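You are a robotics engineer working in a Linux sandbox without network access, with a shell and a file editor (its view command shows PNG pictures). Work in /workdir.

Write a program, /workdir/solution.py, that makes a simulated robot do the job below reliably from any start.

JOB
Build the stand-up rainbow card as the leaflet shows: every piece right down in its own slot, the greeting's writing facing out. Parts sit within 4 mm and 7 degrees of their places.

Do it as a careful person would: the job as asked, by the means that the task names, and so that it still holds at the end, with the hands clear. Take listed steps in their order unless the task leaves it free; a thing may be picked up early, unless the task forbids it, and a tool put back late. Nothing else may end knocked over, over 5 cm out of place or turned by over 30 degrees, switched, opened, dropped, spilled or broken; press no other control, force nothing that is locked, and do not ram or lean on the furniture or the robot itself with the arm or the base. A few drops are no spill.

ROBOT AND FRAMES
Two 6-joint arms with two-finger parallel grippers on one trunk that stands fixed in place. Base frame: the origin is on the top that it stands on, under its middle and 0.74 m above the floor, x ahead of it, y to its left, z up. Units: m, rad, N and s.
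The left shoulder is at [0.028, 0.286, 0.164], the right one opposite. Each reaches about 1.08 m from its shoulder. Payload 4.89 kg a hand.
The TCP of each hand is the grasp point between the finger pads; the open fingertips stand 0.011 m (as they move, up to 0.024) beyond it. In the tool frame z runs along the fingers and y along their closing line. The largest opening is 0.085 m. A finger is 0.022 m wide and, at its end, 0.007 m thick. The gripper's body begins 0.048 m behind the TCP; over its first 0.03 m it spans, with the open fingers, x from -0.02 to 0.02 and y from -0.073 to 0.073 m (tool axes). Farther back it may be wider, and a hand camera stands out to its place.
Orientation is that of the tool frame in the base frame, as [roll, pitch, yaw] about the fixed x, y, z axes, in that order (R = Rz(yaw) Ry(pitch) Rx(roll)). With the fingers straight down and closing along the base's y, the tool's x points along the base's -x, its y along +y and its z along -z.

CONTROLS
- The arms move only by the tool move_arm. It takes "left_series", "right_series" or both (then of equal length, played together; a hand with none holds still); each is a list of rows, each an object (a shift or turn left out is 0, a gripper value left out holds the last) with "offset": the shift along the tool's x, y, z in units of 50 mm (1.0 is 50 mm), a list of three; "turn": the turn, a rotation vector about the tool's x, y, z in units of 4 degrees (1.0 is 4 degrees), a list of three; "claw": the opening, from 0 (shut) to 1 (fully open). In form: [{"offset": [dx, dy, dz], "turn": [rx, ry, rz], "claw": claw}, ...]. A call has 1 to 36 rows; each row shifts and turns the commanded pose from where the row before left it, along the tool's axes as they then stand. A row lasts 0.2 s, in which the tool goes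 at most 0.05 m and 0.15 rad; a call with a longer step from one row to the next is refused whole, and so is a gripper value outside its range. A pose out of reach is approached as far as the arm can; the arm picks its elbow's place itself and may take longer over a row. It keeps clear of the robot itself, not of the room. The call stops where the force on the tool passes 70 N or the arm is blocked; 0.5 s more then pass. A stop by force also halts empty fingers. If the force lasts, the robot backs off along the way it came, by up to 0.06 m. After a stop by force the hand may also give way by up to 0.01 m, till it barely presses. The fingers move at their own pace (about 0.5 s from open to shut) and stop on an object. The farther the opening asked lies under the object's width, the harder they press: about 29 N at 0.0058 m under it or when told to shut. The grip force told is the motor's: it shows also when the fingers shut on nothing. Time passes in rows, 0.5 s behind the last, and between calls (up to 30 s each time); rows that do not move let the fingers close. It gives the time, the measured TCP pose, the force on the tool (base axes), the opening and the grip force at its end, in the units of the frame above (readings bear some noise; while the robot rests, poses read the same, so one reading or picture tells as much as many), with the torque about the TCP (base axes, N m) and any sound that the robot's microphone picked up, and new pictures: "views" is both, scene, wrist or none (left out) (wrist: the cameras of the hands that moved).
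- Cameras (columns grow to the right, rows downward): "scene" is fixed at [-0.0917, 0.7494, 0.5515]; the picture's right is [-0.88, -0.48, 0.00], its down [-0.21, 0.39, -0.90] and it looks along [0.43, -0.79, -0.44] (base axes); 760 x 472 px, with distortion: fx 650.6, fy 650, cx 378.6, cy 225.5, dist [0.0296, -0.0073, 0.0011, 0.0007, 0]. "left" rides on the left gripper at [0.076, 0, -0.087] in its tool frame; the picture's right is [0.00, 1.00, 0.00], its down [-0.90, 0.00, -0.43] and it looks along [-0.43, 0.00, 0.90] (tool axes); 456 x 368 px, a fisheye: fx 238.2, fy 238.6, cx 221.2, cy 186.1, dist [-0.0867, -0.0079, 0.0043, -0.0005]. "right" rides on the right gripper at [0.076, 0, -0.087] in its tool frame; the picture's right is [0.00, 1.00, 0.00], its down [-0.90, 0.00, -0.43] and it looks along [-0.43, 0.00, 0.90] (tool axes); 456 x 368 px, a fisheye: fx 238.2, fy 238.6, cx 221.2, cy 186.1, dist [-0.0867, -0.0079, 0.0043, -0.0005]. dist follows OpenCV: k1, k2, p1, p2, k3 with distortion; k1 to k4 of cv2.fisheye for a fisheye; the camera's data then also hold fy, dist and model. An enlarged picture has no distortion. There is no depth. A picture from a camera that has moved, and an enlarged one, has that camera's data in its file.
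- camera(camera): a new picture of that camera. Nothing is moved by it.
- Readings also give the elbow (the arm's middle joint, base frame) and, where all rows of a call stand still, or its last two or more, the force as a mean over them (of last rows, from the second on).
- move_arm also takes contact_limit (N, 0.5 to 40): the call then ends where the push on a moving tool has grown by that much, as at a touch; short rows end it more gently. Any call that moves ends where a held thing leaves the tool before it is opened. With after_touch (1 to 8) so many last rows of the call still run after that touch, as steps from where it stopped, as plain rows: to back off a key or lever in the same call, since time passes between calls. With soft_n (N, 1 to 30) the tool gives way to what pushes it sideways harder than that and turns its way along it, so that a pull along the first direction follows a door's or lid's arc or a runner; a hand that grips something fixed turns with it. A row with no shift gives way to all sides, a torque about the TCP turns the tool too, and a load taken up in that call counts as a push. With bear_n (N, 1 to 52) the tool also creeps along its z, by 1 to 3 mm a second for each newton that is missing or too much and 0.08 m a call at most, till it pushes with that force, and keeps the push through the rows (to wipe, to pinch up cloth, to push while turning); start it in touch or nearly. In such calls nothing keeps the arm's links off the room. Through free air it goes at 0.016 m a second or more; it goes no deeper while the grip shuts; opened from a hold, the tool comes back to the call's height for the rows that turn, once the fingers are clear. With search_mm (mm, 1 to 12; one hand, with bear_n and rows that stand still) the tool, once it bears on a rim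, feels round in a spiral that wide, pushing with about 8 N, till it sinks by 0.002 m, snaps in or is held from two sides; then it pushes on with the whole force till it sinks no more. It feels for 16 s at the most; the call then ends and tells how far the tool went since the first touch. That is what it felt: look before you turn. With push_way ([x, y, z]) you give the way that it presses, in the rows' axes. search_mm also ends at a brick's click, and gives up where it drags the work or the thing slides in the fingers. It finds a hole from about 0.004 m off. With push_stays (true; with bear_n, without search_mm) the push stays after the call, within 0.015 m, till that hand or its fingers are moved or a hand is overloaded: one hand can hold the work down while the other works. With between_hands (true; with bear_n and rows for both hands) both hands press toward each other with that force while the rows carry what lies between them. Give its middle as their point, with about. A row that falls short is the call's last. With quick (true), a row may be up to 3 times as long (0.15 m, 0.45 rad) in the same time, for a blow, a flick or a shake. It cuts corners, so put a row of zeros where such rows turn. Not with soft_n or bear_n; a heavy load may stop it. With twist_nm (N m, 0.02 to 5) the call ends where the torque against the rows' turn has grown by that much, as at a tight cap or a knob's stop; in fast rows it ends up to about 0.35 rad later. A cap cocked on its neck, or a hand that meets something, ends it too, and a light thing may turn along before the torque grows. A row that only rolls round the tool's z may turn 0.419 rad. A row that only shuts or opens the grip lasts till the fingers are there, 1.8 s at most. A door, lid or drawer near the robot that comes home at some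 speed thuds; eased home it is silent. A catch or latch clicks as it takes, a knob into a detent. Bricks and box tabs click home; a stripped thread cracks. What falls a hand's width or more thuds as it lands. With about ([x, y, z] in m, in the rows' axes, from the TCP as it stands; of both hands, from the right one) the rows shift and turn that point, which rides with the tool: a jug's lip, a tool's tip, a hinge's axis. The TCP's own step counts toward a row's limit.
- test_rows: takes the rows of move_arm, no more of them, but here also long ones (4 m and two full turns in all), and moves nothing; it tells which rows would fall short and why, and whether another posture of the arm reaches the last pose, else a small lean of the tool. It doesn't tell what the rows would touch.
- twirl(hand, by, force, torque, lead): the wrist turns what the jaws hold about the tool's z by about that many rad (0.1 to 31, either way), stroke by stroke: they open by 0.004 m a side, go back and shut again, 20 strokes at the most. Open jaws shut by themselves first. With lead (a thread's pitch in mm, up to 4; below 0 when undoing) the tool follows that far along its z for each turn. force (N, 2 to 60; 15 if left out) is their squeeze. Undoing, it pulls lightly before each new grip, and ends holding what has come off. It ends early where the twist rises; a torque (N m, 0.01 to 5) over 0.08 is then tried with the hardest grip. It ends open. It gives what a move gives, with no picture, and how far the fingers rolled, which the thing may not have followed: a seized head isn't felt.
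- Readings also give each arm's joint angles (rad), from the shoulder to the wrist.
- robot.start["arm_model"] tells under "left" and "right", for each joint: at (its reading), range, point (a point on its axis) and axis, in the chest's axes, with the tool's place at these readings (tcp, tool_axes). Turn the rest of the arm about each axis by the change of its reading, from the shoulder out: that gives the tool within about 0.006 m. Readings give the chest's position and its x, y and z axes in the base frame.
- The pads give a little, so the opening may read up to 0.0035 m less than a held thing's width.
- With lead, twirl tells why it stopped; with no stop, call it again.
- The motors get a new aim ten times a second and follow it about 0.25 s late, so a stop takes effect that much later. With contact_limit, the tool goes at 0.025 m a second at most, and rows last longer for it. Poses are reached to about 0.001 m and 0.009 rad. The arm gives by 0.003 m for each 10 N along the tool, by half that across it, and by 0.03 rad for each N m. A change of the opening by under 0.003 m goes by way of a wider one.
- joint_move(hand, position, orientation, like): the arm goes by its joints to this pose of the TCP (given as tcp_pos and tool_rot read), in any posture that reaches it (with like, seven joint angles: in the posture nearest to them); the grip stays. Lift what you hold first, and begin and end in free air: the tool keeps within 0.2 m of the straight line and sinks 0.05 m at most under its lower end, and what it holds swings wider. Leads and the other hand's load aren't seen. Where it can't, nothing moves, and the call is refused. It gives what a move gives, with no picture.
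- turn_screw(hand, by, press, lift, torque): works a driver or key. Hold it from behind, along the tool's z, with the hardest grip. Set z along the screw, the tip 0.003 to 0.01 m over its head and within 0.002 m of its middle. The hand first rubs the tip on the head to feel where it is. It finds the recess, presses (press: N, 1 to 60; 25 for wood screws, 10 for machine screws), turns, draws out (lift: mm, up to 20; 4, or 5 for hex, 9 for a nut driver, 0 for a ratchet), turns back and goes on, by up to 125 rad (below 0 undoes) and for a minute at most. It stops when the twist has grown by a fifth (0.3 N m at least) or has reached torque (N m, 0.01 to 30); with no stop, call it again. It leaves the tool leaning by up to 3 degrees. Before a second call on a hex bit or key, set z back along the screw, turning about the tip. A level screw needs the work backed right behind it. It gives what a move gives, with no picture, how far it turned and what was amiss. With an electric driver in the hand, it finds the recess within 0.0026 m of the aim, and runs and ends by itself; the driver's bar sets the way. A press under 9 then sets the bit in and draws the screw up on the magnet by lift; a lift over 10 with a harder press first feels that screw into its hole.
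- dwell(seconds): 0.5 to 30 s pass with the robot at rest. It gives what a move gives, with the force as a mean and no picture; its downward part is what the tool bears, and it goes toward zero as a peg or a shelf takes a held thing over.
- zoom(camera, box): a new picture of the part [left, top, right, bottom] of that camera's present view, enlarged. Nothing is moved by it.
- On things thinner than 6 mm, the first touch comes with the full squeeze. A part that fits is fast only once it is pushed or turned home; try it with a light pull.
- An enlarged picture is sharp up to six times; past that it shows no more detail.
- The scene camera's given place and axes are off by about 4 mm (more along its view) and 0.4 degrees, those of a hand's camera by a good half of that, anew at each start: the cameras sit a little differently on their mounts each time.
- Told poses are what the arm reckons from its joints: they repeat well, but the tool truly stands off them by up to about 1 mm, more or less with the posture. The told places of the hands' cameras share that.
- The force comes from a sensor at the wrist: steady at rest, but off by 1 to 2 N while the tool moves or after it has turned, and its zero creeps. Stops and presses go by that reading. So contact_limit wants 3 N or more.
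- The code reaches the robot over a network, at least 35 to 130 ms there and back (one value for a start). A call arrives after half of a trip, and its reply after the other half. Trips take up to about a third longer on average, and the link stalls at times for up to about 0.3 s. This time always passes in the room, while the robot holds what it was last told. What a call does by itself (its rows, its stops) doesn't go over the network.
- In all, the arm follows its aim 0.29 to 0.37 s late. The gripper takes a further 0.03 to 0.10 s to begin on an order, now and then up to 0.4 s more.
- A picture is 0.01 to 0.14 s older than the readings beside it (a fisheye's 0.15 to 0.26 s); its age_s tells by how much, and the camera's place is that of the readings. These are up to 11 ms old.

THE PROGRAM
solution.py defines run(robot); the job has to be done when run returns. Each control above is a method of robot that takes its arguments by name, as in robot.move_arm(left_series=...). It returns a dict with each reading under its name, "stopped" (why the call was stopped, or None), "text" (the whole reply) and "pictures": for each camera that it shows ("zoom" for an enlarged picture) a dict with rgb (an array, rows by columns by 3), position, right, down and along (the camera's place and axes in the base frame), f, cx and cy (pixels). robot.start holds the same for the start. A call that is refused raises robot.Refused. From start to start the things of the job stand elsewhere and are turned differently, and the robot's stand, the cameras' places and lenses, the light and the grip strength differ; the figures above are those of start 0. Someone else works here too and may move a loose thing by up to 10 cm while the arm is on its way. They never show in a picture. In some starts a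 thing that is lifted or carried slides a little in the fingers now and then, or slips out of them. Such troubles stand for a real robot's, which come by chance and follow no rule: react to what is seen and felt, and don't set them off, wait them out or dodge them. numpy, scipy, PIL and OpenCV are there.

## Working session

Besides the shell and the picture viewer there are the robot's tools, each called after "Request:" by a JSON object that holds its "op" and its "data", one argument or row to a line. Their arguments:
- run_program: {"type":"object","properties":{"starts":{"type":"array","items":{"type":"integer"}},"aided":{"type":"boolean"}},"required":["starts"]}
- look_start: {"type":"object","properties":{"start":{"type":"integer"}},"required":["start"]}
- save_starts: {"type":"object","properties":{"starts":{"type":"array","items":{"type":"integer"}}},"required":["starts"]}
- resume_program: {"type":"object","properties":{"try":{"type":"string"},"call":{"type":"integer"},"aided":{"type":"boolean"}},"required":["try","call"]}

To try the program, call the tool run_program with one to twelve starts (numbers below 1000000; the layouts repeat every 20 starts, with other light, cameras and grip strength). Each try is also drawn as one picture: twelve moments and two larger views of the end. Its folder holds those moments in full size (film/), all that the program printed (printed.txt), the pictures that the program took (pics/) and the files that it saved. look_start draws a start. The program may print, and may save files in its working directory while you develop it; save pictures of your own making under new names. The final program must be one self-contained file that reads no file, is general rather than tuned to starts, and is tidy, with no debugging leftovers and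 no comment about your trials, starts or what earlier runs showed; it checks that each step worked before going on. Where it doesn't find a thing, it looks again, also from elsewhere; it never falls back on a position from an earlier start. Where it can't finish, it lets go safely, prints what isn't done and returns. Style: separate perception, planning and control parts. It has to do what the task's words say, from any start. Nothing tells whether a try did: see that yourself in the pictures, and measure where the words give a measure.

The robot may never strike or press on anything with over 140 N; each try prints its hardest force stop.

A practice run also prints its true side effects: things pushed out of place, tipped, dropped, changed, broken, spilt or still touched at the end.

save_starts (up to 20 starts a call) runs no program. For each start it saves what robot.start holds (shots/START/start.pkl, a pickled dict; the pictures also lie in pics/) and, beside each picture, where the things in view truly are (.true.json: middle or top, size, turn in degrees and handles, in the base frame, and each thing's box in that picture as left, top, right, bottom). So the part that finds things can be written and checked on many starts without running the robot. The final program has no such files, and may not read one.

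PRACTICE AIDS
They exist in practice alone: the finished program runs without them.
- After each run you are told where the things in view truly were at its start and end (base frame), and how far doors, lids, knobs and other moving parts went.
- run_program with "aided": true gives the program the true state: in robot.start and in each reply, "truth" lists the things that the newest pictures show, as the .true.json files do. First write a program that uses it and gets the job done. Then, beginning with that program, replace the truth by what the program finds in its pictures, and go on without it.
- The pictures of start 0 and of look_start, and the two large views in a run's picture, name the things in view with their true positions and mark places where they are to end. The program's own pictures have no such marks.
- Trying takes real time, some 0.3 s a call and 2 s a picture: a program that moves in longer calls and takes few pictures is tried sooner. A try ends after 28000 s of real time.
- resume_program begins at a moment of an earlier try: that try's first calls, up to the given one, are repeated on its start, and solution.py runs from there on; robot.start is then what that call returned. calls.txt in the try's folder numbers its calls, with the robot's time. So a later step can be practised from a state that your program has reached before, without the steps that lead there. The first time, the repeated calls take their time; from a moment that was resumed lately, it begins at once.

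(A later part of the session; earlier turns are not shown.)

```bash
cd /workdir && ls && wc -l src/*.py src_024/*.py && cat mk.sh && diff -r src_024 src | head -400
```

```text
dev
mk.sh
pics
runs
shots
show_truth.py
solution.py
src
src_018
src_020
src_022
src_023
src_024
start0
   272 src/a_kit.py
   489 src/b_see.py
   446 src/c_plan.py
   126 src/d_control.py
   534 src/e_job.py
   272 src_024/a_kit.py
   489 src_024/b_see.py
   392 src_024/c_plan.py
   126 src_024/d_control.py
   514 src_024/e_job.py
  3660 total
#!/bin/bash
# mk.sh [dev script]: build solution.py with logging ; mk.sh final: build the clean one
cat src/[a-e]_*.py > dev/core.py
if [ "$1" = final ]; then cp dev/core.py solution.py; else cat dev/core.py dev/wrap.py $1 > solution.py; fi
python3 -c "import solution"
diff -r src_024/c_plan.py src/c_plan.py
11a12
> RIM_BITE = 14 * MM
254a256,265
>     def way_out(self, hand, tool, gap, load):
>         """A pose at or beside this one, from which the load can rise without catching on anything."""
>         def spare(spot):
>             return min(MM, *(self.clearance(hand, each, gap, load)
>                              for each in line(spot, raised(spot, self.top - LIFT_OUT), 10 * MM)))
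> 
>         shifts = [(0, 0, 0)] + [reach * MM * np.array([np.cos(heading * DEG), np.sin(heading * DEG), 0])
>                                 for reach in (10, 20, 30) for heading in range(0, 360, 45)]
>         return max((pose(shift) @ tool for shift in shifts), key=spare)
> 
288c299,302
<     """A way to hold a piece: a hand, the tool's pose in the piece's frame and the width held."""
---
>     """A way to hold a piece: a hand, the tool's pose in the piece's frame and the width held.
> 
>     With a `slant`, the fingers close at that angle to the faces, and the piece turns as it is lifted.
>     """
291a306,319
>     slant: float = 0.0
> 
>     @property
>     def span(self):
>         """The gap at which the fingers meet the piece."""
>         return self.width / np.cos(self.slant) + RIM_BITE * abs(np.tan(self.slant))
> 
>     @property
>     def opening(self):
>         return self.span + LOOSE_PLAY * np.cos(self.slant) ** 2
> 
>     def taking(self, frame):
>         """The tool's pose for taking a piece that has this pose."""
>         return frame @ self.on_piece @ turned_about((0, 0, FINGERTIP - RIM_BITE / 2), (self.slant, 0, 0))
302,303c330,333
<     tips = points - 14 * MM * normals
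<     grips = face_grips(np.c_[tips[:, 0], tips[:, 2], np.arctan2(normals[:, 0], normals[:, 2])])
---
>     tips = points - RIM_BITE * normals
>     pinches = np.c_[tips[:, 0], tips[:, 2], np.arctan2(normals[:, 0], normals[:, 2])]
>     grips = [Grip(grip.hand, grip.on_piece, slant=slant * DEG)
>              for grip in face_grips(pinches) for slant in (0, 35, -35)]
319,322c349,351
< def taking_cost(piece, grip, room):
<     tool = piece.pose @ grip.on_piece
<     if piece.slot:
<         return awkwardness(tool, room.headroom(grip.hand, tool, PICK_GAP))
---
> def gathering_cost(frame, grip, room):
>     """The cost of taking a loose piece that has this pose."""
>     tool, gap = grip.taking(frame), grip.opening
325,327c354,364
<     gap = grip.width + LOOSE_PLAY
<     spare = [room.clearance(grip.hand, backed_off(tool, distance * MM), gap) for distance in (4, 18)]
<     return awkwardness(tool, min(*spare, room.headroom(grip.hand, backed_off(tool, LOOSE_APPROACH), gap)))
---
>     spare = min(room.clearance(grip.hand, backed_off(tool, distance * MM), gap) for distance in (4, 18))
>     if spare > 0:
>         spare = min(spare, room.headroom(grip.hand, backed_off(tool, LOOSE_APPROACH), gap))
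>     return awkwardness(tool, spare) + 10 * abs(grip.slant)
> 
> 
> def taking_cost(piece, grip, room):
>     if not piece.slot:
>         return gathering_cost(piece.pose, grip, room)
>     tool = grip.taking(piece.pose)
>     return awkwardness(tool, room.headroom(grip.hand, tool, PICK_GAP))
390a428,444
> 
> 
> def slides(piece, room):
>     """Ways to draw a lying piece under the shut fingertips to where it can be taken: hand, pose, shift."""
>     if abs(piece.pose[2, 1]) < 0.95:
>         return
>     middle = apply(piece.pose, piece.points[cdist(piece.points, piece.points).max(axis=1).argmin()])
>     presses = [(hand, looking_down(middle + (0, 0, FINGERTIP), yaw * DEG))
>                for hand in HANDS for yaw in range(0, 360, 45)]
>     grips = loose_grips(piece)
>     for reach, heading in itertools.product((0.04, 0.07, 0.11), np.arange(0, 360, 45) * DEG):
>         shift = pose(reach * piece.pose[:3, :3] @ (np.cos(heading), 0, np.sin(heading)))
>         free = [(hand, tool, shift) for hand, tool in presses
>                 if room.is_free(hand, line(raised(tool, 6 * MM), raised(shift @ tool, 6 * MM), 12 * MM), 0,
>                                 (piece, inv(tool) @ piece.pose))]
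>         if free and any(np.isfinite(gathering_cost(shift @ piece.pose, grip, room)) for grip in grips):
>             yield from cheapest_first(free, lambda way: -room.headroom(*way[:2], 0))
diff -r src_024/d_control.py src/d_control.py
53c53
<     def follow(self, path, gap=None, limit=None, rest=2):
---
>     def follow(self, path, gap=None, limit=None, bearing=None, rest=2):
56c56
<         options = {"contact_limit": limit} if limit else {}
---
>         options = {name: force for name, force in (("contact_limit", limit), ("bear_n", bearing)) if force}
86,87c86,87
<     def grasp(self, width, bearing=None):
<         """Shuts the fingers on something of this width, bearing with that force on what is under them."""
---
>     def grasp(self, grip, bearing=None):
>         """Shuts the fingers for this grip, bearing with that force on what is under them."""
94c94
<         if not 0.8 * width - MM < self.gap < 1.2 * width + 3 * MM:
---
>         if not 0.8 * grip.width - MM < self.gap < 1.2 * grip.span + 3 * MM:
diff -r src_024/e_job.py src/e_job.py
199c199,200
<             hold, support = fit_face_on(view, arm.piece, arm.tool, arm.hold)
---
>             fits = [fit_face_on(view, arm.piece, arm.tool, arm.hold @ pose((0, 0, -drop))) for drop in (0, 17 * MM)]
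>             hold, support = max(fits, key=lambda fit: fit[1])
250c251
<         """The best grip not yet tried, and whether it can put the piece in without the other hand."""
---
>         """The best grip not yet tried, or None, and whether it can put the piece in without the other hand."""
263c264
<             if self.clear_way(self.arms[grip.hand], piece.pose @ grip.on_piece, grip.width + LOOSE_PLAY, piece):
---
>             if self.clear_way(self.arms[grip.hand], grip.taking(piece.pose), grip.opening, piece):
264a266,277
>         return None, False
> 
>     def slide(self, piece):
>         """Draws a fallen piece to where it can be taken, with the fingertips bearing on it."""
>         for hand, tool, shift in slides(piece, self.room()):
>             arm = self.arms[hand]
>             if self.go_to(arm, raised(tool, 15 * MM), gap=0.0):
>                 if not arm.glide(raised(tool, -8 * MM), step=1.5 * MM, limit=4):
>                     arm.glide(shift @ arm.aim, step=5 * MM, bearing=4)
>                 piece.lose(shift @ piece.pose)
>                 arm.glide(raised(arm.aim, 0.05), step=10 * MM)
>                 return
278c291
<         arm.grasp(THICKNESS)
---
>         arm.grasp(grip)
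284,285c297,298
<         pinch = piece.pose @ grip.on_piece
<         if not self.go_to(arm, backed_off(pinch, LOOSE_APPROACH), grip.width + LOOSE_PLAY):
---
>         pinch = grip.taking(piece.pose)
>         if not self.go_to(arm, backed_off(pinch, LOOSE_APPROACH), grip.opening):
291c304
<         arm.grasp(grip.width, bearing=3 if by_edges and not arrived else None)
---
>         arm.grasp(grip, bearing=3 if by_edges and not arrived else None)
299c312
<         error = twist(inv(piece.pose @ grip.on_piece) @ tool)
---
>         error = twist(inv(grip.taking(piece.pose)) @ tool)
300a314,315
>         droop = apply(rest, piece.points)[:, 2].min() - apply(tool @ arm.hold, piece.points)[:, 2].min()
>         clear = raised(arm.aim, LIFT_OUT + max(droop, 0))
302c317,319
<         if not arm.glide(raised(arm.aim, LIFT_OUT), step=4 * MM, limit=8, rest=0):
---
>         if not slot:
>             clear = self.room().way_out(arm.hand, clear, grip.width, arm.load)
>         if not arm.glide(clear, step=4 * MM, limit=8, rest=0):
304c321
<             arm.release(grip.width + 6 * MM)
---
>             arm.release(grip.span + 6 * MM)
323c340
<                     taker.grasp(THICKNESS)
---
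>                     taker.grasp(grip)
479a497,499
>                     if grip is None:
>                         self.slide(piece)
>                         continue
```

```bash
cd /workdir && cat src/a_kit.py
```

```text
"""Builds the stand-up rainbow card: fourteen flat pieces go from two racks into a slotted base.

The file has five parts: the kit's shapes, perception, planning, control and the job itself.
Poses are 4x4 matrices; lengths are metres, or millimetres where they are multiplied by MM.
"""
import contextlib
import itertools
from dataclasses import dataclass

import cv2
import numpy as np
from scipy import ndimage
from scipy.optimize import least_squares
from scipy.spatial import cKDTree
from scipy.spatial.distance import cdist
from scipy.spatial.transform import Rotation

MM = 0.001
DEG = np.pi / 180
HANDS = ("left", "right")
OTHER = {"left": "right", "right": "left"}


class Trouble(Exception):
    """A step did not work."""


def pose(shift=(0, 0, 0), turn=(0, 0, 0)):
    result = np.eye(4)
    result[:3, :3] = cv2.Rodrigues(np.array(turn, float))[0]
    result[:3, 3] = shift
    return result


def twist(frame):
    """The shift and the rotation vector of a pose, as six numbers."""
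    return np.r_[frame[:3, 3], Rotation.from_matrix(frame[:3, :3]).as_rotvec()]


def inv(frame):
    return np.linalg.inv(frame)


def apply(frame, points):
    return np.asarray(points) @ frame[:3, :3].T + frame[:3, 3]


def raised(frame, height):
    return pose((0, 0, height)) @ frame


def backed_off(tool, distance):
    return tool @ pose((0, 0, -distance))


def turned_about(point, turn):
    return pose(point, turn) @ pose(-np.asarray(point))


def wrapped(angle):
    return (angle + np.pi) % (2 * np.pi) - np.pi


def unit(vectors):
    return vectors / (np.linalg.norm(vectors, axis=-1, keepdims=True) + 1e-12)


# ======================================================================================
# The kit
#
# A board's frame lies in the middle of its top face, x along the slots and y to the back.
# A piece's frame lies in the middle of its lower edge and has the axes of its board.
# ======================================================================================

BOARD_HEIGHT = 19 * MM
SLOT_DEPTH = 15 * MM
SLOT_EXCESS = 2.8 * MM
THICKNESS = 3 * MM
LEAFLET_HEIGHT = 0.27
LEAFLET_LEAN = 27 * DEG
HALF_TURN = pose(turn=(0, 0, np.pi))


@dataclass(eq=False)
class Board:
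    name: str
    size: np.ndarray
    slot_width: float
    colour: np.ndarray
    tint: np.ndarray
    slots: list
    pose: np.ndarray = None

    def faces(self, frame):
        """The corners of the top and of the underside when the board has this pose."""
        corners = self.size / 2 * np.array([(1, 1), (-1, 1), (-1, -1), (1, -1)])
        return [apply(frame, np.insert(corners, 2, z, axis=1)) for z in (0, -BOARD_HEIGHT)]


@dataclass(eq=False)
class Slot:
    board: Board
    x: float
    y: float
    length: float

    def seat(self, board_pose=None):
        """The pose of a piece that is right down in this slot."""
        return (self.board.pose if board_pose is None else board_pose) @ pose((self.x, self.y, -SLOT_DEPTH))


class Piece:
    """A flat piece, which stands in `slot`, or lies with the pose `loose`, or is held or lost.

    `pinches` are places for the fingertips on its faces: x, z and the hand's lean.
    `necks` are places to take it by its edges when it lies flat: x, z, the turn and the width.
    """

    def __init__(self, name, colour, half_outline, pinches, necks, home, goal):
        half = np.array(half_outline, float) * MM
        self.name = name
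        self.colour = np.array(colour, float)
        self.outline = np.vstack([half, half[::-1] * (-1, 1)])
        self.half_width, self.height = half.max(axis=0)
        self.half_foot = half[half[:, 1] == 0, 0].max()
        self.pinches = np.array(pinches, float) * (MM, MM, DEG)
        self.necks = np.reshape(necks, (-1, 4)) * (MM, MM, DEG, MM)
        self.home, self.goal = self._cut_slot(*home), self._cut_slot(*goal)
        self.slot, self.loose, self.last_known = self.home, None, None
        self.points = self._cover(4 * MM)

    @property
    def pose(self):
        return self.slot.seat() if self.slot else self.loose

    def lose(self, last_known):
        self.slot, self.loose, self.last_known = None, None, last_known

    def found(self, frame):
        """Notes where a lost piece is; its two faces look alike, so it counts as turned the least."""
        frame = max(frame, frame @ HALF_TURN, key=lambda each: np.sum(each[:3, :3] * self.last_known[:3, :3]))
        self.slot, self.loose = None, frame
        for slot, tolerance in ((self.home, 4 * MM), (self.goal, 8 * MM)):
            if np.abs(apply(inv(slot.seat()) @ frame, self.points) - self.points).max() < tolerance:
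                self.slot = slot

    def _cut_slot(self, board, x, y):
        board.slots.append(Slot(board, x * MM, y * MM, 2 * self.half_foot + SLOT_EXCESS))
        return board.slots[-1]

    def _cover(self, spacing):
        contour = self.outline.astype(np.float32)
        grid = itertools.product(np.arange(-self.half_width, self.half_width, 2 * spacing),
                                 np.arange(0, self.height, 2 * spacing))
        inner = [(x, 0, z) for x, z in grid if cv2.pointPolygonTest(contour, (x, z), True) > THICKNESS]
        rim, normals = self.rim(spacing)
        return np.vstack([rim - normals * THICKNESS / 2] + inner)

    def rim(self, spacing):
        """Points along the outline in the piece's frame, and their outward normals."""
        ring = np.vstack([self.outline, self.outline[:1]])
        way = np.r_[0, np.cumsum(np.linalg.norm(np.diff(ring, axis=0), axis=1))]

        def at(stations):
            x, z = (np.interp(stations, way, column) for column in ring.T)
            return np.c_[x, np.zeros_like(x), z]

        stations = np.arange(spacing / 2, way[-1] - spacing / 4, spacing)
        along = unit(at(stations + 1e-5) - at(stations))
        return at(stations), np.cross((0, 1, 0), along)

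    def silhouette(self, eye, spacing):
        """Points, tangents and outward directions of the edges that bound the piece for this eye."""
        points, normals = self.rim(spacing)
        rim_shown = np.sum((eye - points) * normals, axis=1) > 0
        edges = []
        for side in (-1, 1):
            face = np.array([0, side, 0])
            keep = rim_shown != (eye @ face > THICKNESS / 2)
            edges.append(np.array([points + face * THICKNESS / 2, np.cross(normals, face), normals + face])[:, keep])
        return np.hstack(edges)

    def faces(self, frame):
        """The outlines of the front and the back when the piece has this pose."""
        return [apply(frame, np.insert(self.outline, 1, y, axis=1))
                for y in (-THICKNESS / 2, THICKNESS / 2)]


def arc(x, z, across, up, first, last):
    angles = np.linspace(first, last, int(abs(last - first) / 5) + 2) * DEG
    return list(zip(x + across * np.cos(angles), z + up * np.sin(angles)))


def fan(x, z, reach, leans=(0, 15, -15, 25, -25)):
    """Pinches that point at (x, z) from several sides and end `reach` short of it."""
    return [(x + reach * np.sin(lean * DEG), z + reach * np.cos(lean * DEG), lean) for lean in leans]


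class Kit:
    """The three boards, the leaflet's place, and the pieces in the order of the leaflet's steps."""

    def __init__(self):
        def board(name, size, slot_width, colour, tint):
            return Board(name, np.array(size) * MM, slot_width * MM, np.array(colour, float), np.float32(tint), [])

        wood = 4.2, (200, 165, 120), (1, 0, -1)
        base = board("card base", (210, 145), 5.2, (130, 160, 95), (-0.5, 1, -0.5))
        wide = board("wide rack", (210, 235), *wood)
        narrow = board("narrow rack", (170, 235), *wood)
        foot = [(0, 0), (9, 0), (9, 15), (3, 15)]
        stick = [(0, z, 0, 6) for z in (82, 60, 35)] + [(0, 7, 0, 18)]

        def cloud(name, side):
            shape = ([(0, 0), (17, 0)] + arc(18, 28, 12, 12, -95, 92)
                     + arc(0, 33, 18, 18, 23, 90))
            pinches = fan(0, 30, 0, (0, 15, -15, 24, -24, 31, -31))
            pinches += [(8, 29, 21), (-8, 29, -21), (19, 24, 4), (-19, 24, -4)]
            necks = [(0, 3, 0, 34), (0, 28, 0, 60), (0, 25.5, 90, 51)]
            return Piece(f"{name} cloud", (225, 220, 215), shape, pinches, necks,
                         (narrow, 47 * side, -32.8), (base, 69 * side, -49))

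        def arch(rank, name, colour):
            outer, inner = 32 + 12 * rank, 20 + 12 * rank
            shape = (arc(0, 27, inner, inner, 90, 0) + [(inner, 0), (outer, 0)]
                     + arc(0, 27, outer, outer, 0, 90))
            legs = [(side * (outer - inset), z, side * lean) for side in (1, -1)
                    for inset, z, lean in ((6, 38, 33), (8, 42, 40), (10, 46, 50))]
            necks = [(x, z, lean + 90, 13) for x, z, lean in fan(0, 27, outer - 6, (0, 45, -45))]
            necks += [(outer - 6, 14, 0, 12), (6 - outer, 14, 0, 12)]
            return Piece(f"{name} arch", colour, shape, fan(0, 27, outer - 17) + legs, necks,
                         (wide, 0, -102 + 34 * rank), (base, 0, -35 + 13 * rank))

        def balloon(name, colour, height, home, x):
            shape = foot + arc(0, height - 17.5, 15, 17.5, -78.5, 90)
            pinches = fan(0, height - 17.5, -4) + [(4, height - 21.5, 3), (-4, height - 21.5, -3)]
            return Piece(f"{name} balloon", colour, shape, pinches, stick + [(0, height - 17.5, 0, 30)],
                         (narrow, *home), (base, x, 45))

        rays = [(r * np.cos(a * DEG), 133 + r * np.sin(a * DEG))
                for a, r in zip(range(-75, 91, 15), itertools.cycle((17, 24)))]
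        banner = [(0, 0), (30, 0), (30, 16), (44, 16), (44, 39), (0, 39)]
        sky = [(0, 0), (85, 0), (85, 16), (100, 16)] + arc(84, 156, 16, 16, 0, 90) + [(0, 172)]
        self.base = base
        self.racks = [wide, narrow]
        self.boards = [base, wide, narrow]
        self.leaflet = None
        self.banner = Piece("greeting banner", (225, 212, 190), banner, fan(0, 22, 0),
                            [(0, 3, 0, 60), (43, 27.5, 90, 23), (-43, 27.5, 90, 23)],
                            (narrow, 0, -85), (base, 0, -63))
        self.pieces = [
            self.banner,
            cloud("left", -1),
            cloud("right", 1),
            arch(0, "purple", (115, 65, 145)),
            arch(1, "blue", (55, 100, 170)),
            arch(2, "green", (75, 140, 65)),
            arch(3, "yellow", (220, 175, 45)),
            arch(4, "orange", (215, 110, 40)),
            arch(5, "red", (185, 45, 45)),
            Piece("sun", (225, 170, 35), foot + [(3, 113)] + rays, fan(0, 133, -2), stick,
                  (narrow, -40, 84.2), (base, -68, 45)),
            balloon("purple", (145, 90, 175), 163, (40, 84.2), -8),
            balloon("teal", (45, 145, 135), 157, (42, 24.2), 50),
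            balloon("pink", (215, 90, 140), 133, (-42, 24.2), 83),
            Piece("sky panel", (150, 180, 205), sky, fan(21, 152, 0) + fan(-34, 152, 0), [],
                  (wide, 0, 102), (base, 0, 60)),
        ]

    def standing(self):
        return [piece for piece in self.pieces if piece.slot and piece.slot.board.pose is not None]
```

```bash
cd /workdir && cat src/c_plan.py
```

```text
# ======================================================================================
# Planning
# ======================================================================================

FINGERS_DOWN = pose(turn=(np.pi, 0, 0))
PICK_GAP = 12 * MM
RELEASE_GAP = 7 * MM
RELEASE_SWING = 18 * MM
LIFT_OUT = SLOT_DEPTH + 10 * MM
LOOSE_PLAY = 14 * MM
LOOSE_APPROACH = 35 * MM
RIM_BITE = 14 * MM
MEETING_POINT = (0.36, 0, 0.40)


def looking_down(position, yaw=np.pi):
    return pose(position, (0, 0, yaw)) @ FINGERS_DOWN


def line(start, end, step=45 * MM):
    """Poses from just after the start to the end, each within one row of the one before."""
    change = twist(inv(start) @ end)
    count = int(max(np.linalg.norm(change[:3]) / step, np.linalg.norm(change[3:]) / (3 * step))) + 1
    return [start @ pose(change[:3] * k / count, change[3:] * k / count) for k in range(1, count + 1)]


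def ending_at(path, goal):
    return path and path + line(path[-1], goal)


def chain(start, end, radius, count):
    """A row of spheres (x, y, z, radius)."""
    return np.c_[np.linspace(start, end, count), np.full(count, radius)]


def prism_clearance(prisms, spheres):
    """The least distance between any of the prisms and any of the spheres, in the prisms' frame."""
    if not len(spheres):
        return np.inf
    x, y, z, radius = spheres.T[:, :, None]
    x0, x1, z0, z1, y0, y1 = prisms.T
    slope = (y1 - y0) / (z1 - z0)
    side = (np.abs(y) - y0 - slope * (np.clip(z, z0, z1) - z0)) / np.hypot(1, slope)
    beyond = np.array([np.maximum(x0 - x, x - x1), side, np.maximum(z0 - z, z - z1)])
    distance = np.linalg.norm(np.maximum(beyond, 0), axis=0) + np.minimum(beyond.max(axis=0), 0)
    return (distance - radius).min()


def sphere_clearance(first, second):
    return (cdist(first[:, :3], second[:, :3]) - first[:, 3:] - second[:, 3]).min()


def seen_from(frame, spheres):
    return np.c_[apply(inv(frame), spheres[:, :3]), spheres[:, 3]]


def hand_outline(tool, gap):
    """Points along the hand's edges, as spheres without size."""
    x0, x1, z0, z1, y0, y1 = gripper_prisms(gap).T
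    points = np.vstack([np.c_[x, side * (y0 + share * (y1 - y0)), z0 + share * (z1 - z0)]
                        for x in (x0, x1) for side in (-1, 0, 1) for share in (0, 1)])
    return np.c_[apply(tool, points), np.zeros(len(points))]


@dataclass
class Posture:
    """An arm at one tool pose: its last joint's angle, and its links as spheres."""
    roll: float
    upper: np.ndarray
    lower: np.ndarray
    hand: np.ndarray

    def spheres(self):
        """The parts that move."""
        return np.vstack([self.upper[5:], self.lower, self.hand])


class Kinematics:
    """One arm in its usual posture: elbow up, shoulder toward the robot's middle."""

    def __init__(self, model, chest):
        points, axes = np.array(model["point"]) + chest, np.array(model["axis"])

        def length(first, second):
            return np.linalg.norm(np.cross(points[second] - points[first], axes[1]))

        self.origin = points[0]
        self.side = np.sign(self.origin[1])
        self.offset = abs((points[5] - points[0]) @ axes[1])
        self.upper_arm, self.forearm = length(1, 3), length(3, 4)
        self.wrist, self.tool_length = np.abs(axes[5:] @ (model["tcp"] + chest - points[5]))
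        self.bend_range = model["range"][3]
        self.roll_limit = model["range"][6][1]
        self.column = chain(self.origin - (0, 0, 0.13), self.origin, 0.066, 4)

    def posture(self, tool):
        """None if the pose is out of reach."""
        up, along, tcp = np.array([0, 0, 1.0]), tool[:3, 2], tool[:3, 3]
        centre = tcp - self.tool_length * along
        x, y, _ = centre - self.origin
        if np.hypot(x, y) < self.offset + 0.03:
            return None
        heading = np.arctan2(y, x) + self.side * np.arcsin(self.offset / np.hypot(x, y))
        ahead = np.array([np.cos(heading), np.sin(heading), 0])
        inward = self.side * np.cross(ahead, up)
        forward = self.side * np.cross(inward, along)
        if np.linalg.norm(forward) < 0.25:
            return None
        forward = unit(forward)
        knee = centre - self.wrist * forward
        end = knee - self.offset * inward
        span = np.linalg.norm(end - self.origin)
        a, b = self.upper_arm, self.forearm
        bend = np.arccos(np.clip((span ** 2 - a ** 2 - b ** 2) / (2 * a * b), -1, 1))
        if not self.bend_range[0] + 0.25 < bend < self.bend_range[1] - 0.1:
            return None
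        rise = (np.arctan2((end - self.origin) @ up, (end - self.origin) @ ahead)
                + np.arctan2(b * np.sin(bend), a + b * np.cos(bend)))
        elbow = self.origin + a * (np.cos(rise) * ahead + np.sin(rise) * up)
        upper = [self.column,
                 chain(self.origin + 0.04 * inward, self.origin + 0.16 * inward, 0.062, 4),
                 chain(self.origin + 0.138 * inward, elbow + 0.138 * inward, 0.052, 12),
                 chain(elbow + 0.02 * inward, elbow + 0.15 * inward, 0.062, 4)]
        lower = [chain(elbow, end, 0.044, 12),
                 chain(end - 0.02 * inward, knee, 0.044, 5),
                 chain(knee - 0.02 * forward, centre, 0.044, 4),
                 chain(centre - 0.02 * along, centre + 0.08 * along, 0.044, 4)]
        hand = np.c_[apply(tool, [(0, 0, 0), (0, 0, -0.08), (0.07, 0, -0.1)]), (0.03, 0.07, 0.035)]
        roll = np.arctan2(np.cross(-forward, tool[:3, 0]) @ along, -forward @ tool[:3, 0])
        return Posture(roll, np.vstack(upper), np.vstack(lower), hand)

    def reaches(self, path):
        postures = [self.posture(tool) for tool in path]
        return all(postures) and np.abs(np.unwrap([each.roll for each in postures])).max() < self.roll_limit

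    def sweep(self, start, end):
        """Poses on an arc about the shoulder, turning the way that the wrist can; None if none."""
        def polar(tool):
            x, y, z = tool[:3, 3] - self.origin
            lean = np.cross((0, 0, -1), tool[:3, 2])
            lean = unit(lean) * np.arctan2(np.linalg.norm(lean), -tool[2, 2])
            upright = pose(turn=-lean) @ tool
            bearing = self.side * (wrapped(self.side * np.arctan2(y, x) - 0.5) + 0.5)
            return np.r_[np.hypot(x, y), bearing, z, np.arctan2(upright[1, 0], upright[0, 0]), lean]

        def tool_at(radius, bearing, z, yaw, *lean):
            position = self.origin + (radius * np.cos(bearing), radius * np.sin(bearing), z)
            return pose(position, lean) @ looking_down((0, 0, 0), yaw)

        first, last = polar(start), polar(end)
        short_turn = wrapped(last[3] - first[3])
        for turn in (short_turn, short_turn - np.copysign(2 * np.pi, short_turn)):
            last[3] = first[3] + turn
            change = last - first
            way = np.linalg.norm(change[:3] * (1, max(first[0], last[0]), 1))
            count = int(max(way / 0.045, (abs(turn) + np.linalg.norm(change[4:])) / 0.14)) + 1
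            path = [tool_at(*values) for values in np.linspace(first, last, count + 1)[1:]]
            if self.reaches(path):
                return path
        return None

    def parking(self, heading, height):
        """A pose out of the way, with the arm turned outward by this angle."""
        turn = pose(self.origin * (1, 1, 0), (0, 0, self.side * heading))
        return turn @ looking_down((0.36, -self.side * self.offset, height))


class Surroundings:
    """What an arm has to keep clear of: boards, standing pieces, the leaflet and the trunk."""

    def __init__(self, kit, arms, ignored=None):
        self.arms, self.leaflet = arms, kit.leaflet
        self.trunk = np.vstack([chain((-0.1, 0, 0.085), (0.035, 0, 0.085), 0.035, 6),
                                chain((-0.01, 0, 0.02), (-0.01, 0, 0.05), 0.05, 2),
                                chain((-0.01, 0, 0.1), (-0.19, 0, 0.9), 0.022, 30)])
        things, self.top = [], BOARD_HEIGHT
        for piece in kit.standing():
            if piece is not ignored:
                sway = THICKNESS / 2 + 0.008 * piece.points[:, 2]
                things.append(np.c_[apply(piece.slot.seat(), piece.points), sway])
                self.top = max(self.top, things[-1][:, 2].max())
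        for board in kit.boards:
            steps = [np.linspace(-half, half, 12) for half in board.size / 2 - 0.008]
            grid = [(x, y, -BOARD_HEIGHT / 2) for x, y in itertools.product(*steps)]
            things.append(np.c_[apply(board.pose, grid), np.full(len(grid), BOARD_HEIGHT / 2)])
        self.things = np.vstack(things)
        self.tree = cKDTree(self.things[:, :3])

    def _room_clearance(self, spheres):
        """To the table, and to the leaflet, which leans back from behind the racks."""
        x, _, z, radius = seen_from(self.leaflet, spheres).T
        slope = z * np.sin(LEAFLET_LEAN) - x * np.cos(LEAFLET_LEAN)
        return (np.minimum(np.maximum(slope, z - LEAFLET_HEIGHT), z) - radius).min()

    def clearance(self, hand, tool, gap, load=None):
        """The room to spare at this tool pose; `load` is a held piece with its pose on the tool."""
        posture = self.arms[hand].posture(tool)
        if posture is None or abs(posture.roll) > self.arms[hand].roll_limit - 0.045:
            return -np.inf
        robot = np.vstack([self.trunk, self.arms[OTHER[hand]].column])
        bulky = np.vstack([robot, posture.upper]) + (0, 0, 0, 6 * MM)
        links = np.vstack([posture.upper[4:], posture.lower])
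        near = np.vstack([self.things[self.tree.query_ball_point(apply(tool, (0, 0, -0.06)), 0.14)], bulky])
        spare = [prism_clearance(gripper_prisms(gap), seen_from(tool, near)),
                 sphere_clearance(links, robot) - 10 * MM,
                 sphere_clearance(posture.lower[-12:], posture.upper) - 3 * MM,
                 (self.tree.query(links[:, :3])[0] - links[:, 3]).min() - 8 * MM,
                 self._room_clearance(np.vstack([links, hand_outline(tool, gap)]))]
        if load:
            piece, hold = load
            body = np.c_[apply(tool @ hold, piece.points), np.full(len(piece.points), 4 * MM)]
            spare += [self.tree.query(body[:, :3])[0].min() - 7 * MM,
                      sphere_clearance(body, bulky), self._room_clearance(body)]
        return min(spare)

    def headroom(self, hand, tool, gap):
        """The least room to spare on the way straight down to this tool pose."""
        return min(self.clearance(hand, raised(tool, lift), gap) for lift in (0, 0.012, 0.025, 0.045, 0.07))

    def release_height(self, hand, tool):
        """How far above this pose the fingers, which spring wide as they let go, miss the neighbours."""
        return next((lift for lift in (0, 3 * MM, 6 * MM)
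                     if self.clearance(hand, raised(tool, lift), RELEASE_SWING) > -MM), 0)

    def is_free(self, hand, path, gap, load=None, margin=0.0):
        return all(self.clearance(hand, tool, gap, load) > margin for tool in path)

    def viewpoint(self, hand, point, offset, roll):
        """A free pose, fingers down and wrist at this angle, with the point near that tool offset."""
        for shift in (0, 0.03, -0.03, 0.06, 0.09, 0.12):
            spot = looking_down(point + (shift, 0, offset[2]))
            posture = self.arms[hand].posture(spot)
            if posture:
                spot = spot @ pose(turn=(0, 0, roll - posture.roll)) @ pose((-offset[0], -offset[1], 0))
                if self.is_free(hand, [spot, raised(spot, 0.06)], PICK_GAP, margin=10 * MM):
                    return spot
        return None

    def openness(self, points):
        """For each point, the level distance to the nearest thing, the robot or the leaflet."""
        solid = np.vstack([self.things, self.trunk[:8]] + [arm.column + (0, 0, 0, 0.06) for arm in self.arms.values()])
        around = (cdist(points[:, :2], solid[:, :2]) - solid[:, 3]).min(axis=1)
        return np.minimum(around, -apply(inv(self.leaflet), points)[:, 0])

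    def table_spots(self, hand, tool, gap, load):
        """Poses, turned like this one, that hold the load just over the table; the most open first."""
        body = apply(tool @ load[1], load[0].points)
        low, high = self.things[:, :2].min(axis=0), self.things[:, :2].max(axis=0)
        places = itertools.product(np.linspace(0.1, high[0], 12), np.linspace(low[1], high[1], 20))
        shifts = [np.r_[place - body[:, :2].mean(axis=0), 25 * MM - body[:, 2].min()] for place in places]
        for shift in sorted(shifts, key=lambda shift: -self.openness(body[::6] + shift).min())[:30]:
            spot = pose(shift) @ tool
            if self.is_free(hand, line(raised(spot, 0.15), spot), gap, load):
                yield spot

    def way_out(self, hand, tool, gap, load):
        """A pose at or beside this one, from which the load can rise without catching on anything."""
        def spare(spot):
            return min(MM, *(self.clearance(hand, each, gap, load)
                             for each in line(spot, raised(spot, self.top - LIFT_OUT), 10 * MM)))

        shifts = [(0, 0, 0)] + [reach * MM * np.array([np.cos(heading * DEG), np.sin(heading * DEG), 0])
                                for reach in (10, 20, 30) for heading in range(0, 360, 45)]
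        return max((pose(shift) @ tool for shift in shifts), key=spare)

    def routes(self, hand, start, goal, gap, load=None):
        """Free paths up from the start and across to above the goal, the highest first."""
        def lifts(tool):
            lowest = hand_outline(tool, gap)[:, 2].min()
            if load:
                lowest = min(lowest, apply(tool @ load[1], load[0].points)[:, 2].min())
            heights = np.unique(np.maximum(np.arange(self.top + 0.03, 0.04, -0.035) - lowest, 0))
            return [height for height in heights if self.arms[hand].reaches(line(tool, raised(tool, height)))]

        for leaving, arriving in sorted(itertools.product(lifts(start) or [0], lifts(goal)), key=sum, reverse=True):
            up, over = raised(start, leaving), raised(goal, arriving)
            across = self.arms[hand].sweep(up, over)
            if across and self.is_free(hand, across, gap, load, 4 * MM):
                yield line(start, up) + across

    def route(self, *task, choice=0):
        return next(itertools.islice(self.routes(*task), choice, None), None)

    def arm_clearance(self, hand, path, other_path):
        """The least distance between the two arms, over all poses of both paths."""
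        first, second = ([posture.spheres() for posture in map(self.arms[side].posture, poses) if posture]
                         for side, poses in ((hand, path), (OTHER[hand], other_path)))
        return sphere_clearance(np.vstack(first), np.vstack(second)) if first and second else np.inf

    def parking_spots(self, hand, other_path, spare):
        """Poses at which this hand's arm is that far from the other one's path."""
        spots = [self.arms[hand].parking(heading * DEG, height)
                 for heading in (10, 40, 75, -15, 110, 165) for height in (0.42, 0.62)]
        return [spot for spot in spots if self.arm_clearance(hand, [spot], other_path) > spare]


@dataclass(eq=False)
class Grip:
    """A way to hold a piece: a hand, the tool's pose in the piece's frame and the width held.

    With a `slant`, the fingers close at that angle to the faces, and the piece turns as it is lifted.
    """
    hand: str
    on_piece: np.ndarray
    width: float = THICKNESS
    slant: float = 0.0

    @property
    def span(self):
        """The gap at which the fingers meet the piece."""
        return self.width / np.cos(self.slant) + RIM_BITE * abs(np.tan(self.slant))

    @property
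    def opening(self):
        return self.span + LOOSE_PLAY * np.cos(self.slant) ** 2

    def taking(self, frame):
        """The tool's pose for taking a piece that has this pose."""
        return frame @ self.on_piece @ turned_about((0, 0, FINGERTIP - RIM_BITE / 2), (self.slant, 0, 0))


def face_grips(pinches):
    return [Grip(hand, pose((x, 0, z), (0, lean, 0)) @ looking_down((0, 0, FINGERTIP), yaw))
            for hand, (x, z, lean), yaw in itertools.product(HANDS, pinches, (0, np.pi))]


def loose_grips(piece):
    """Further grips for a fallen piece: on its faces all round the rim, and on its edges."""
    points, normals = piece.rim(max(piece.height / 4, 15 * MM))
    tips = points - RIM_BITE * normals
    pinches = np.c_[tips[:, 0], tips[:, 2], np.arctan2(normals[:, 0], normals[:, 2])]
    grips = [Grip(grip.hand, grip.on_piece, slant=slant * DEG)
             for grip in face_grips(pinches) for slant in (0, 35, -35)]
    for hand, (x, z, turn, width), side in itertools.product(HANDS, piece.necks, (90, -90)):
        underside = pose((x, 0, z), (0, turn, 0)) @ pose(turn=(side * DEG, 0, 0)) @ pose((0, 0, -THICKNESS / 2))
        for yaw, lean in itertools.product((90, -90), (0, 20, -20)):
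            tip = underside @ looking_down((0, 0, 0), yaw * DEG) @ pose(turn=(0, lean * DEG, 0))
            grips.append(Grip(hand, tip @ pose((11 * MM * np.sign(lean), 0, -fingertip(width))), width))
    return grips


def awkwardness(tool, spare):
    """Grows with the hand's lean and the lack of room; infinite if the hand doesn't fit."""
    if spare <= 0:
        return np.inf
    return (np.arccos(np.clip(-tool[2, 2], -1, 1)) / (21 * DEG)) ** 2 + max(0.0, 1.5 - spare / (2.5 * MM))


def gathering_cost(frame, grip, room):
    """The cost of taking a loose piece that has this pose."""
    tool, gap = grip.taking(frame), grip.opening
    if tool[2, 2] > -0.3:
        return np.inf
    spare = min(room.clearance(grip.hand, backed_off(tool, distance * MM), gap) for distance in (4, 18))
    if spare > 0:
        spare = min(spare, room.headroom(grip.hand, backed_off(tool, LOOSE_APPROACH), gap))
    return awkwardness(tool, spare) + 10 * abs(grip.slant)


def taking_cost(piece, grip, room):
    if not piece.slot:
        return gathering_cost(piece.pose, grip, room)
    tool = grip.taking(piece.pose)
    return awkwardness(tool, room.headroom(grip.hand, tool, PICK_GAP))


def placing_cost(piece, grip, room):
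    tool = piece.goal.seat() @ grip.on_piece
    off_centre = abs(apply(grip.on_piece, (0, 0, FINGERTIP))[0]) / piece.half_width
    return awkwardness(tool, room.headroom(grip.hand, tool, RELEASE_GAP)) + 2 * off_centre


def cheapest_first(options, cost):
    costs = [cost(option) for option in options]
    return [options[k] for k in np.argsort(costs, kind="stable") if np.isfinite(costs[k])]


def placing_grips(piece, room):
    return cheapest_first(face_grips(piece.pinches), lambda grip: placing_cost(piece, grip, room))


def direct_grips(piece, room, last_hand):
    """The grips that fit both where the piece is and at its goal, best first."""
    near_hand = "left" if piece.pose[1, 3] > piece.goal.seat()[1, 3] else "right"
    return cheapest_first(placing_grips(piece, room),
                          lambda grip: taking_cost(piece, grip, room) + placing_cost(piece, grip, room)
                          + (grip.hand != near_hand) + 0.5 * (grip.hand != last_hand))


def meeting_pose(*grips):
    """A piece's pose in front of the robot at which each of its two hands leans to its own side."""
    left, right = (grip.on_piece for grip in sorted(grips, key=lambda grip: grip.hand))
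    across = unit(backed_off(left, 0.15)[:3, 3] - backed_off(right, 0.15)[:3, 3])
    ahead = unit(np.cross(left[:3, 2] + right[:3, 2], across))
    middle = np.eye(4)
    middle[:3] = np.c_[ahead, across, np.cross(ahead, across), (left[:3, 3] + right[:3, 3]) / 2]
    return pose(MEETING_POINT) @ inv(middle)


def receiving_grips(giving, candidates, room):
    """Those of the grips with which the other hand can take the piece over, best first."""
    def cost(grip):
        hand = seen_from(giving.on_piece, hand_outline(grip.on_piece, grip.width + 2 * LOOSE_PLAY))
        other = seen_from(grip.on_piece, hand_outline(giving.on_piece, giving.width + LOOSE_PLAY))
        spare = min(prism_clearance(gripper_prisms(giving.width + LOOSE_PLAY), hand),
                    prism_clearance(gripper_prisms(grip.width + 2 * LOOSE_PLAY), other))
        if spare < 4 * MM:
            return np.inf
        meeting = meeting_pose(giving, grip)
        tools = {each.hand: meeting @ each.on_piece for each in (giving, grip)}
        if not all(room.is_free(hand, line(backed_off(tool, 0.18), tool), PICK_GAP) for hand, tool in tools.items()):
            return np.inf
        wrists = sphere_clearance(*(room.arms[hand].posture(tool).lower for hand, tool in tools.items()))
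        return 10 * MM / min(spare, 20 * MM) + 0.1 / min(wrists, 0.15) if wrists > 0.05 else np.inf

    return cheapest_first([grip for grip in candidates if grip.hand != giving.hand], cost)


def relay_grips(piece, room):
    """The grips that can take a piece; first those from which the other hand can best take it over."""
    def cost(grip):
        return taking_cost(piece, grip, room)

    candidates = face_grips(piece.pinches) + ([] if piece.slot else loose_grips(piece))
    placing = placing_grips(piece, room)
    return cheapest_first(cheapest_first(candidates, cost)[:24],
                          lambda grip: cost(grip) + 3 / (0.2 + len(receiving_grips(grip, placing, room))))


def slides(piece, room):
    """Ways to draw a lying piece under the shut fingertips to where it can be taken: hand, pose, shift."""
    if abs(piece.pose[2, 1]) < 0.95:
        return
    middle = apply(piece.pose, piece.points[cdist(piece.points, piece.points).max(axis=1).argmin()])
    presses = [(hand, looking_down(middle + (0, 0, FINGERTIP), yaw * DEG))
               for hand in HANDS for yaw in range(0, 360, 45)]
    grips = loose_grips(piece)
    for reach, heading in itertools.product((0.04, 0.07, 0.11), np.arange(0, 360, 45) * DEG):
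        shift = pose(reach * piece.pose[:3, :3] @ (np.cos(heading), 0, np.sin(heading)))
        free = [(hand, tool, shift) for hand, tool in presses
                if room.is_free(hand, line(raised(tool, 6 * MM), raised(shift @ tool, 6 * MM), 12 * MM), 0,
                                (piece, inv(tool) @ piece.pose))]
        if free and any(np.isfinite(gathering_cost(shift @ piece.pose, grip, room)) for grip in grips):
            yield from cheapest_first(free, lambda way: -room.headroom(*way[:2], 0))
```

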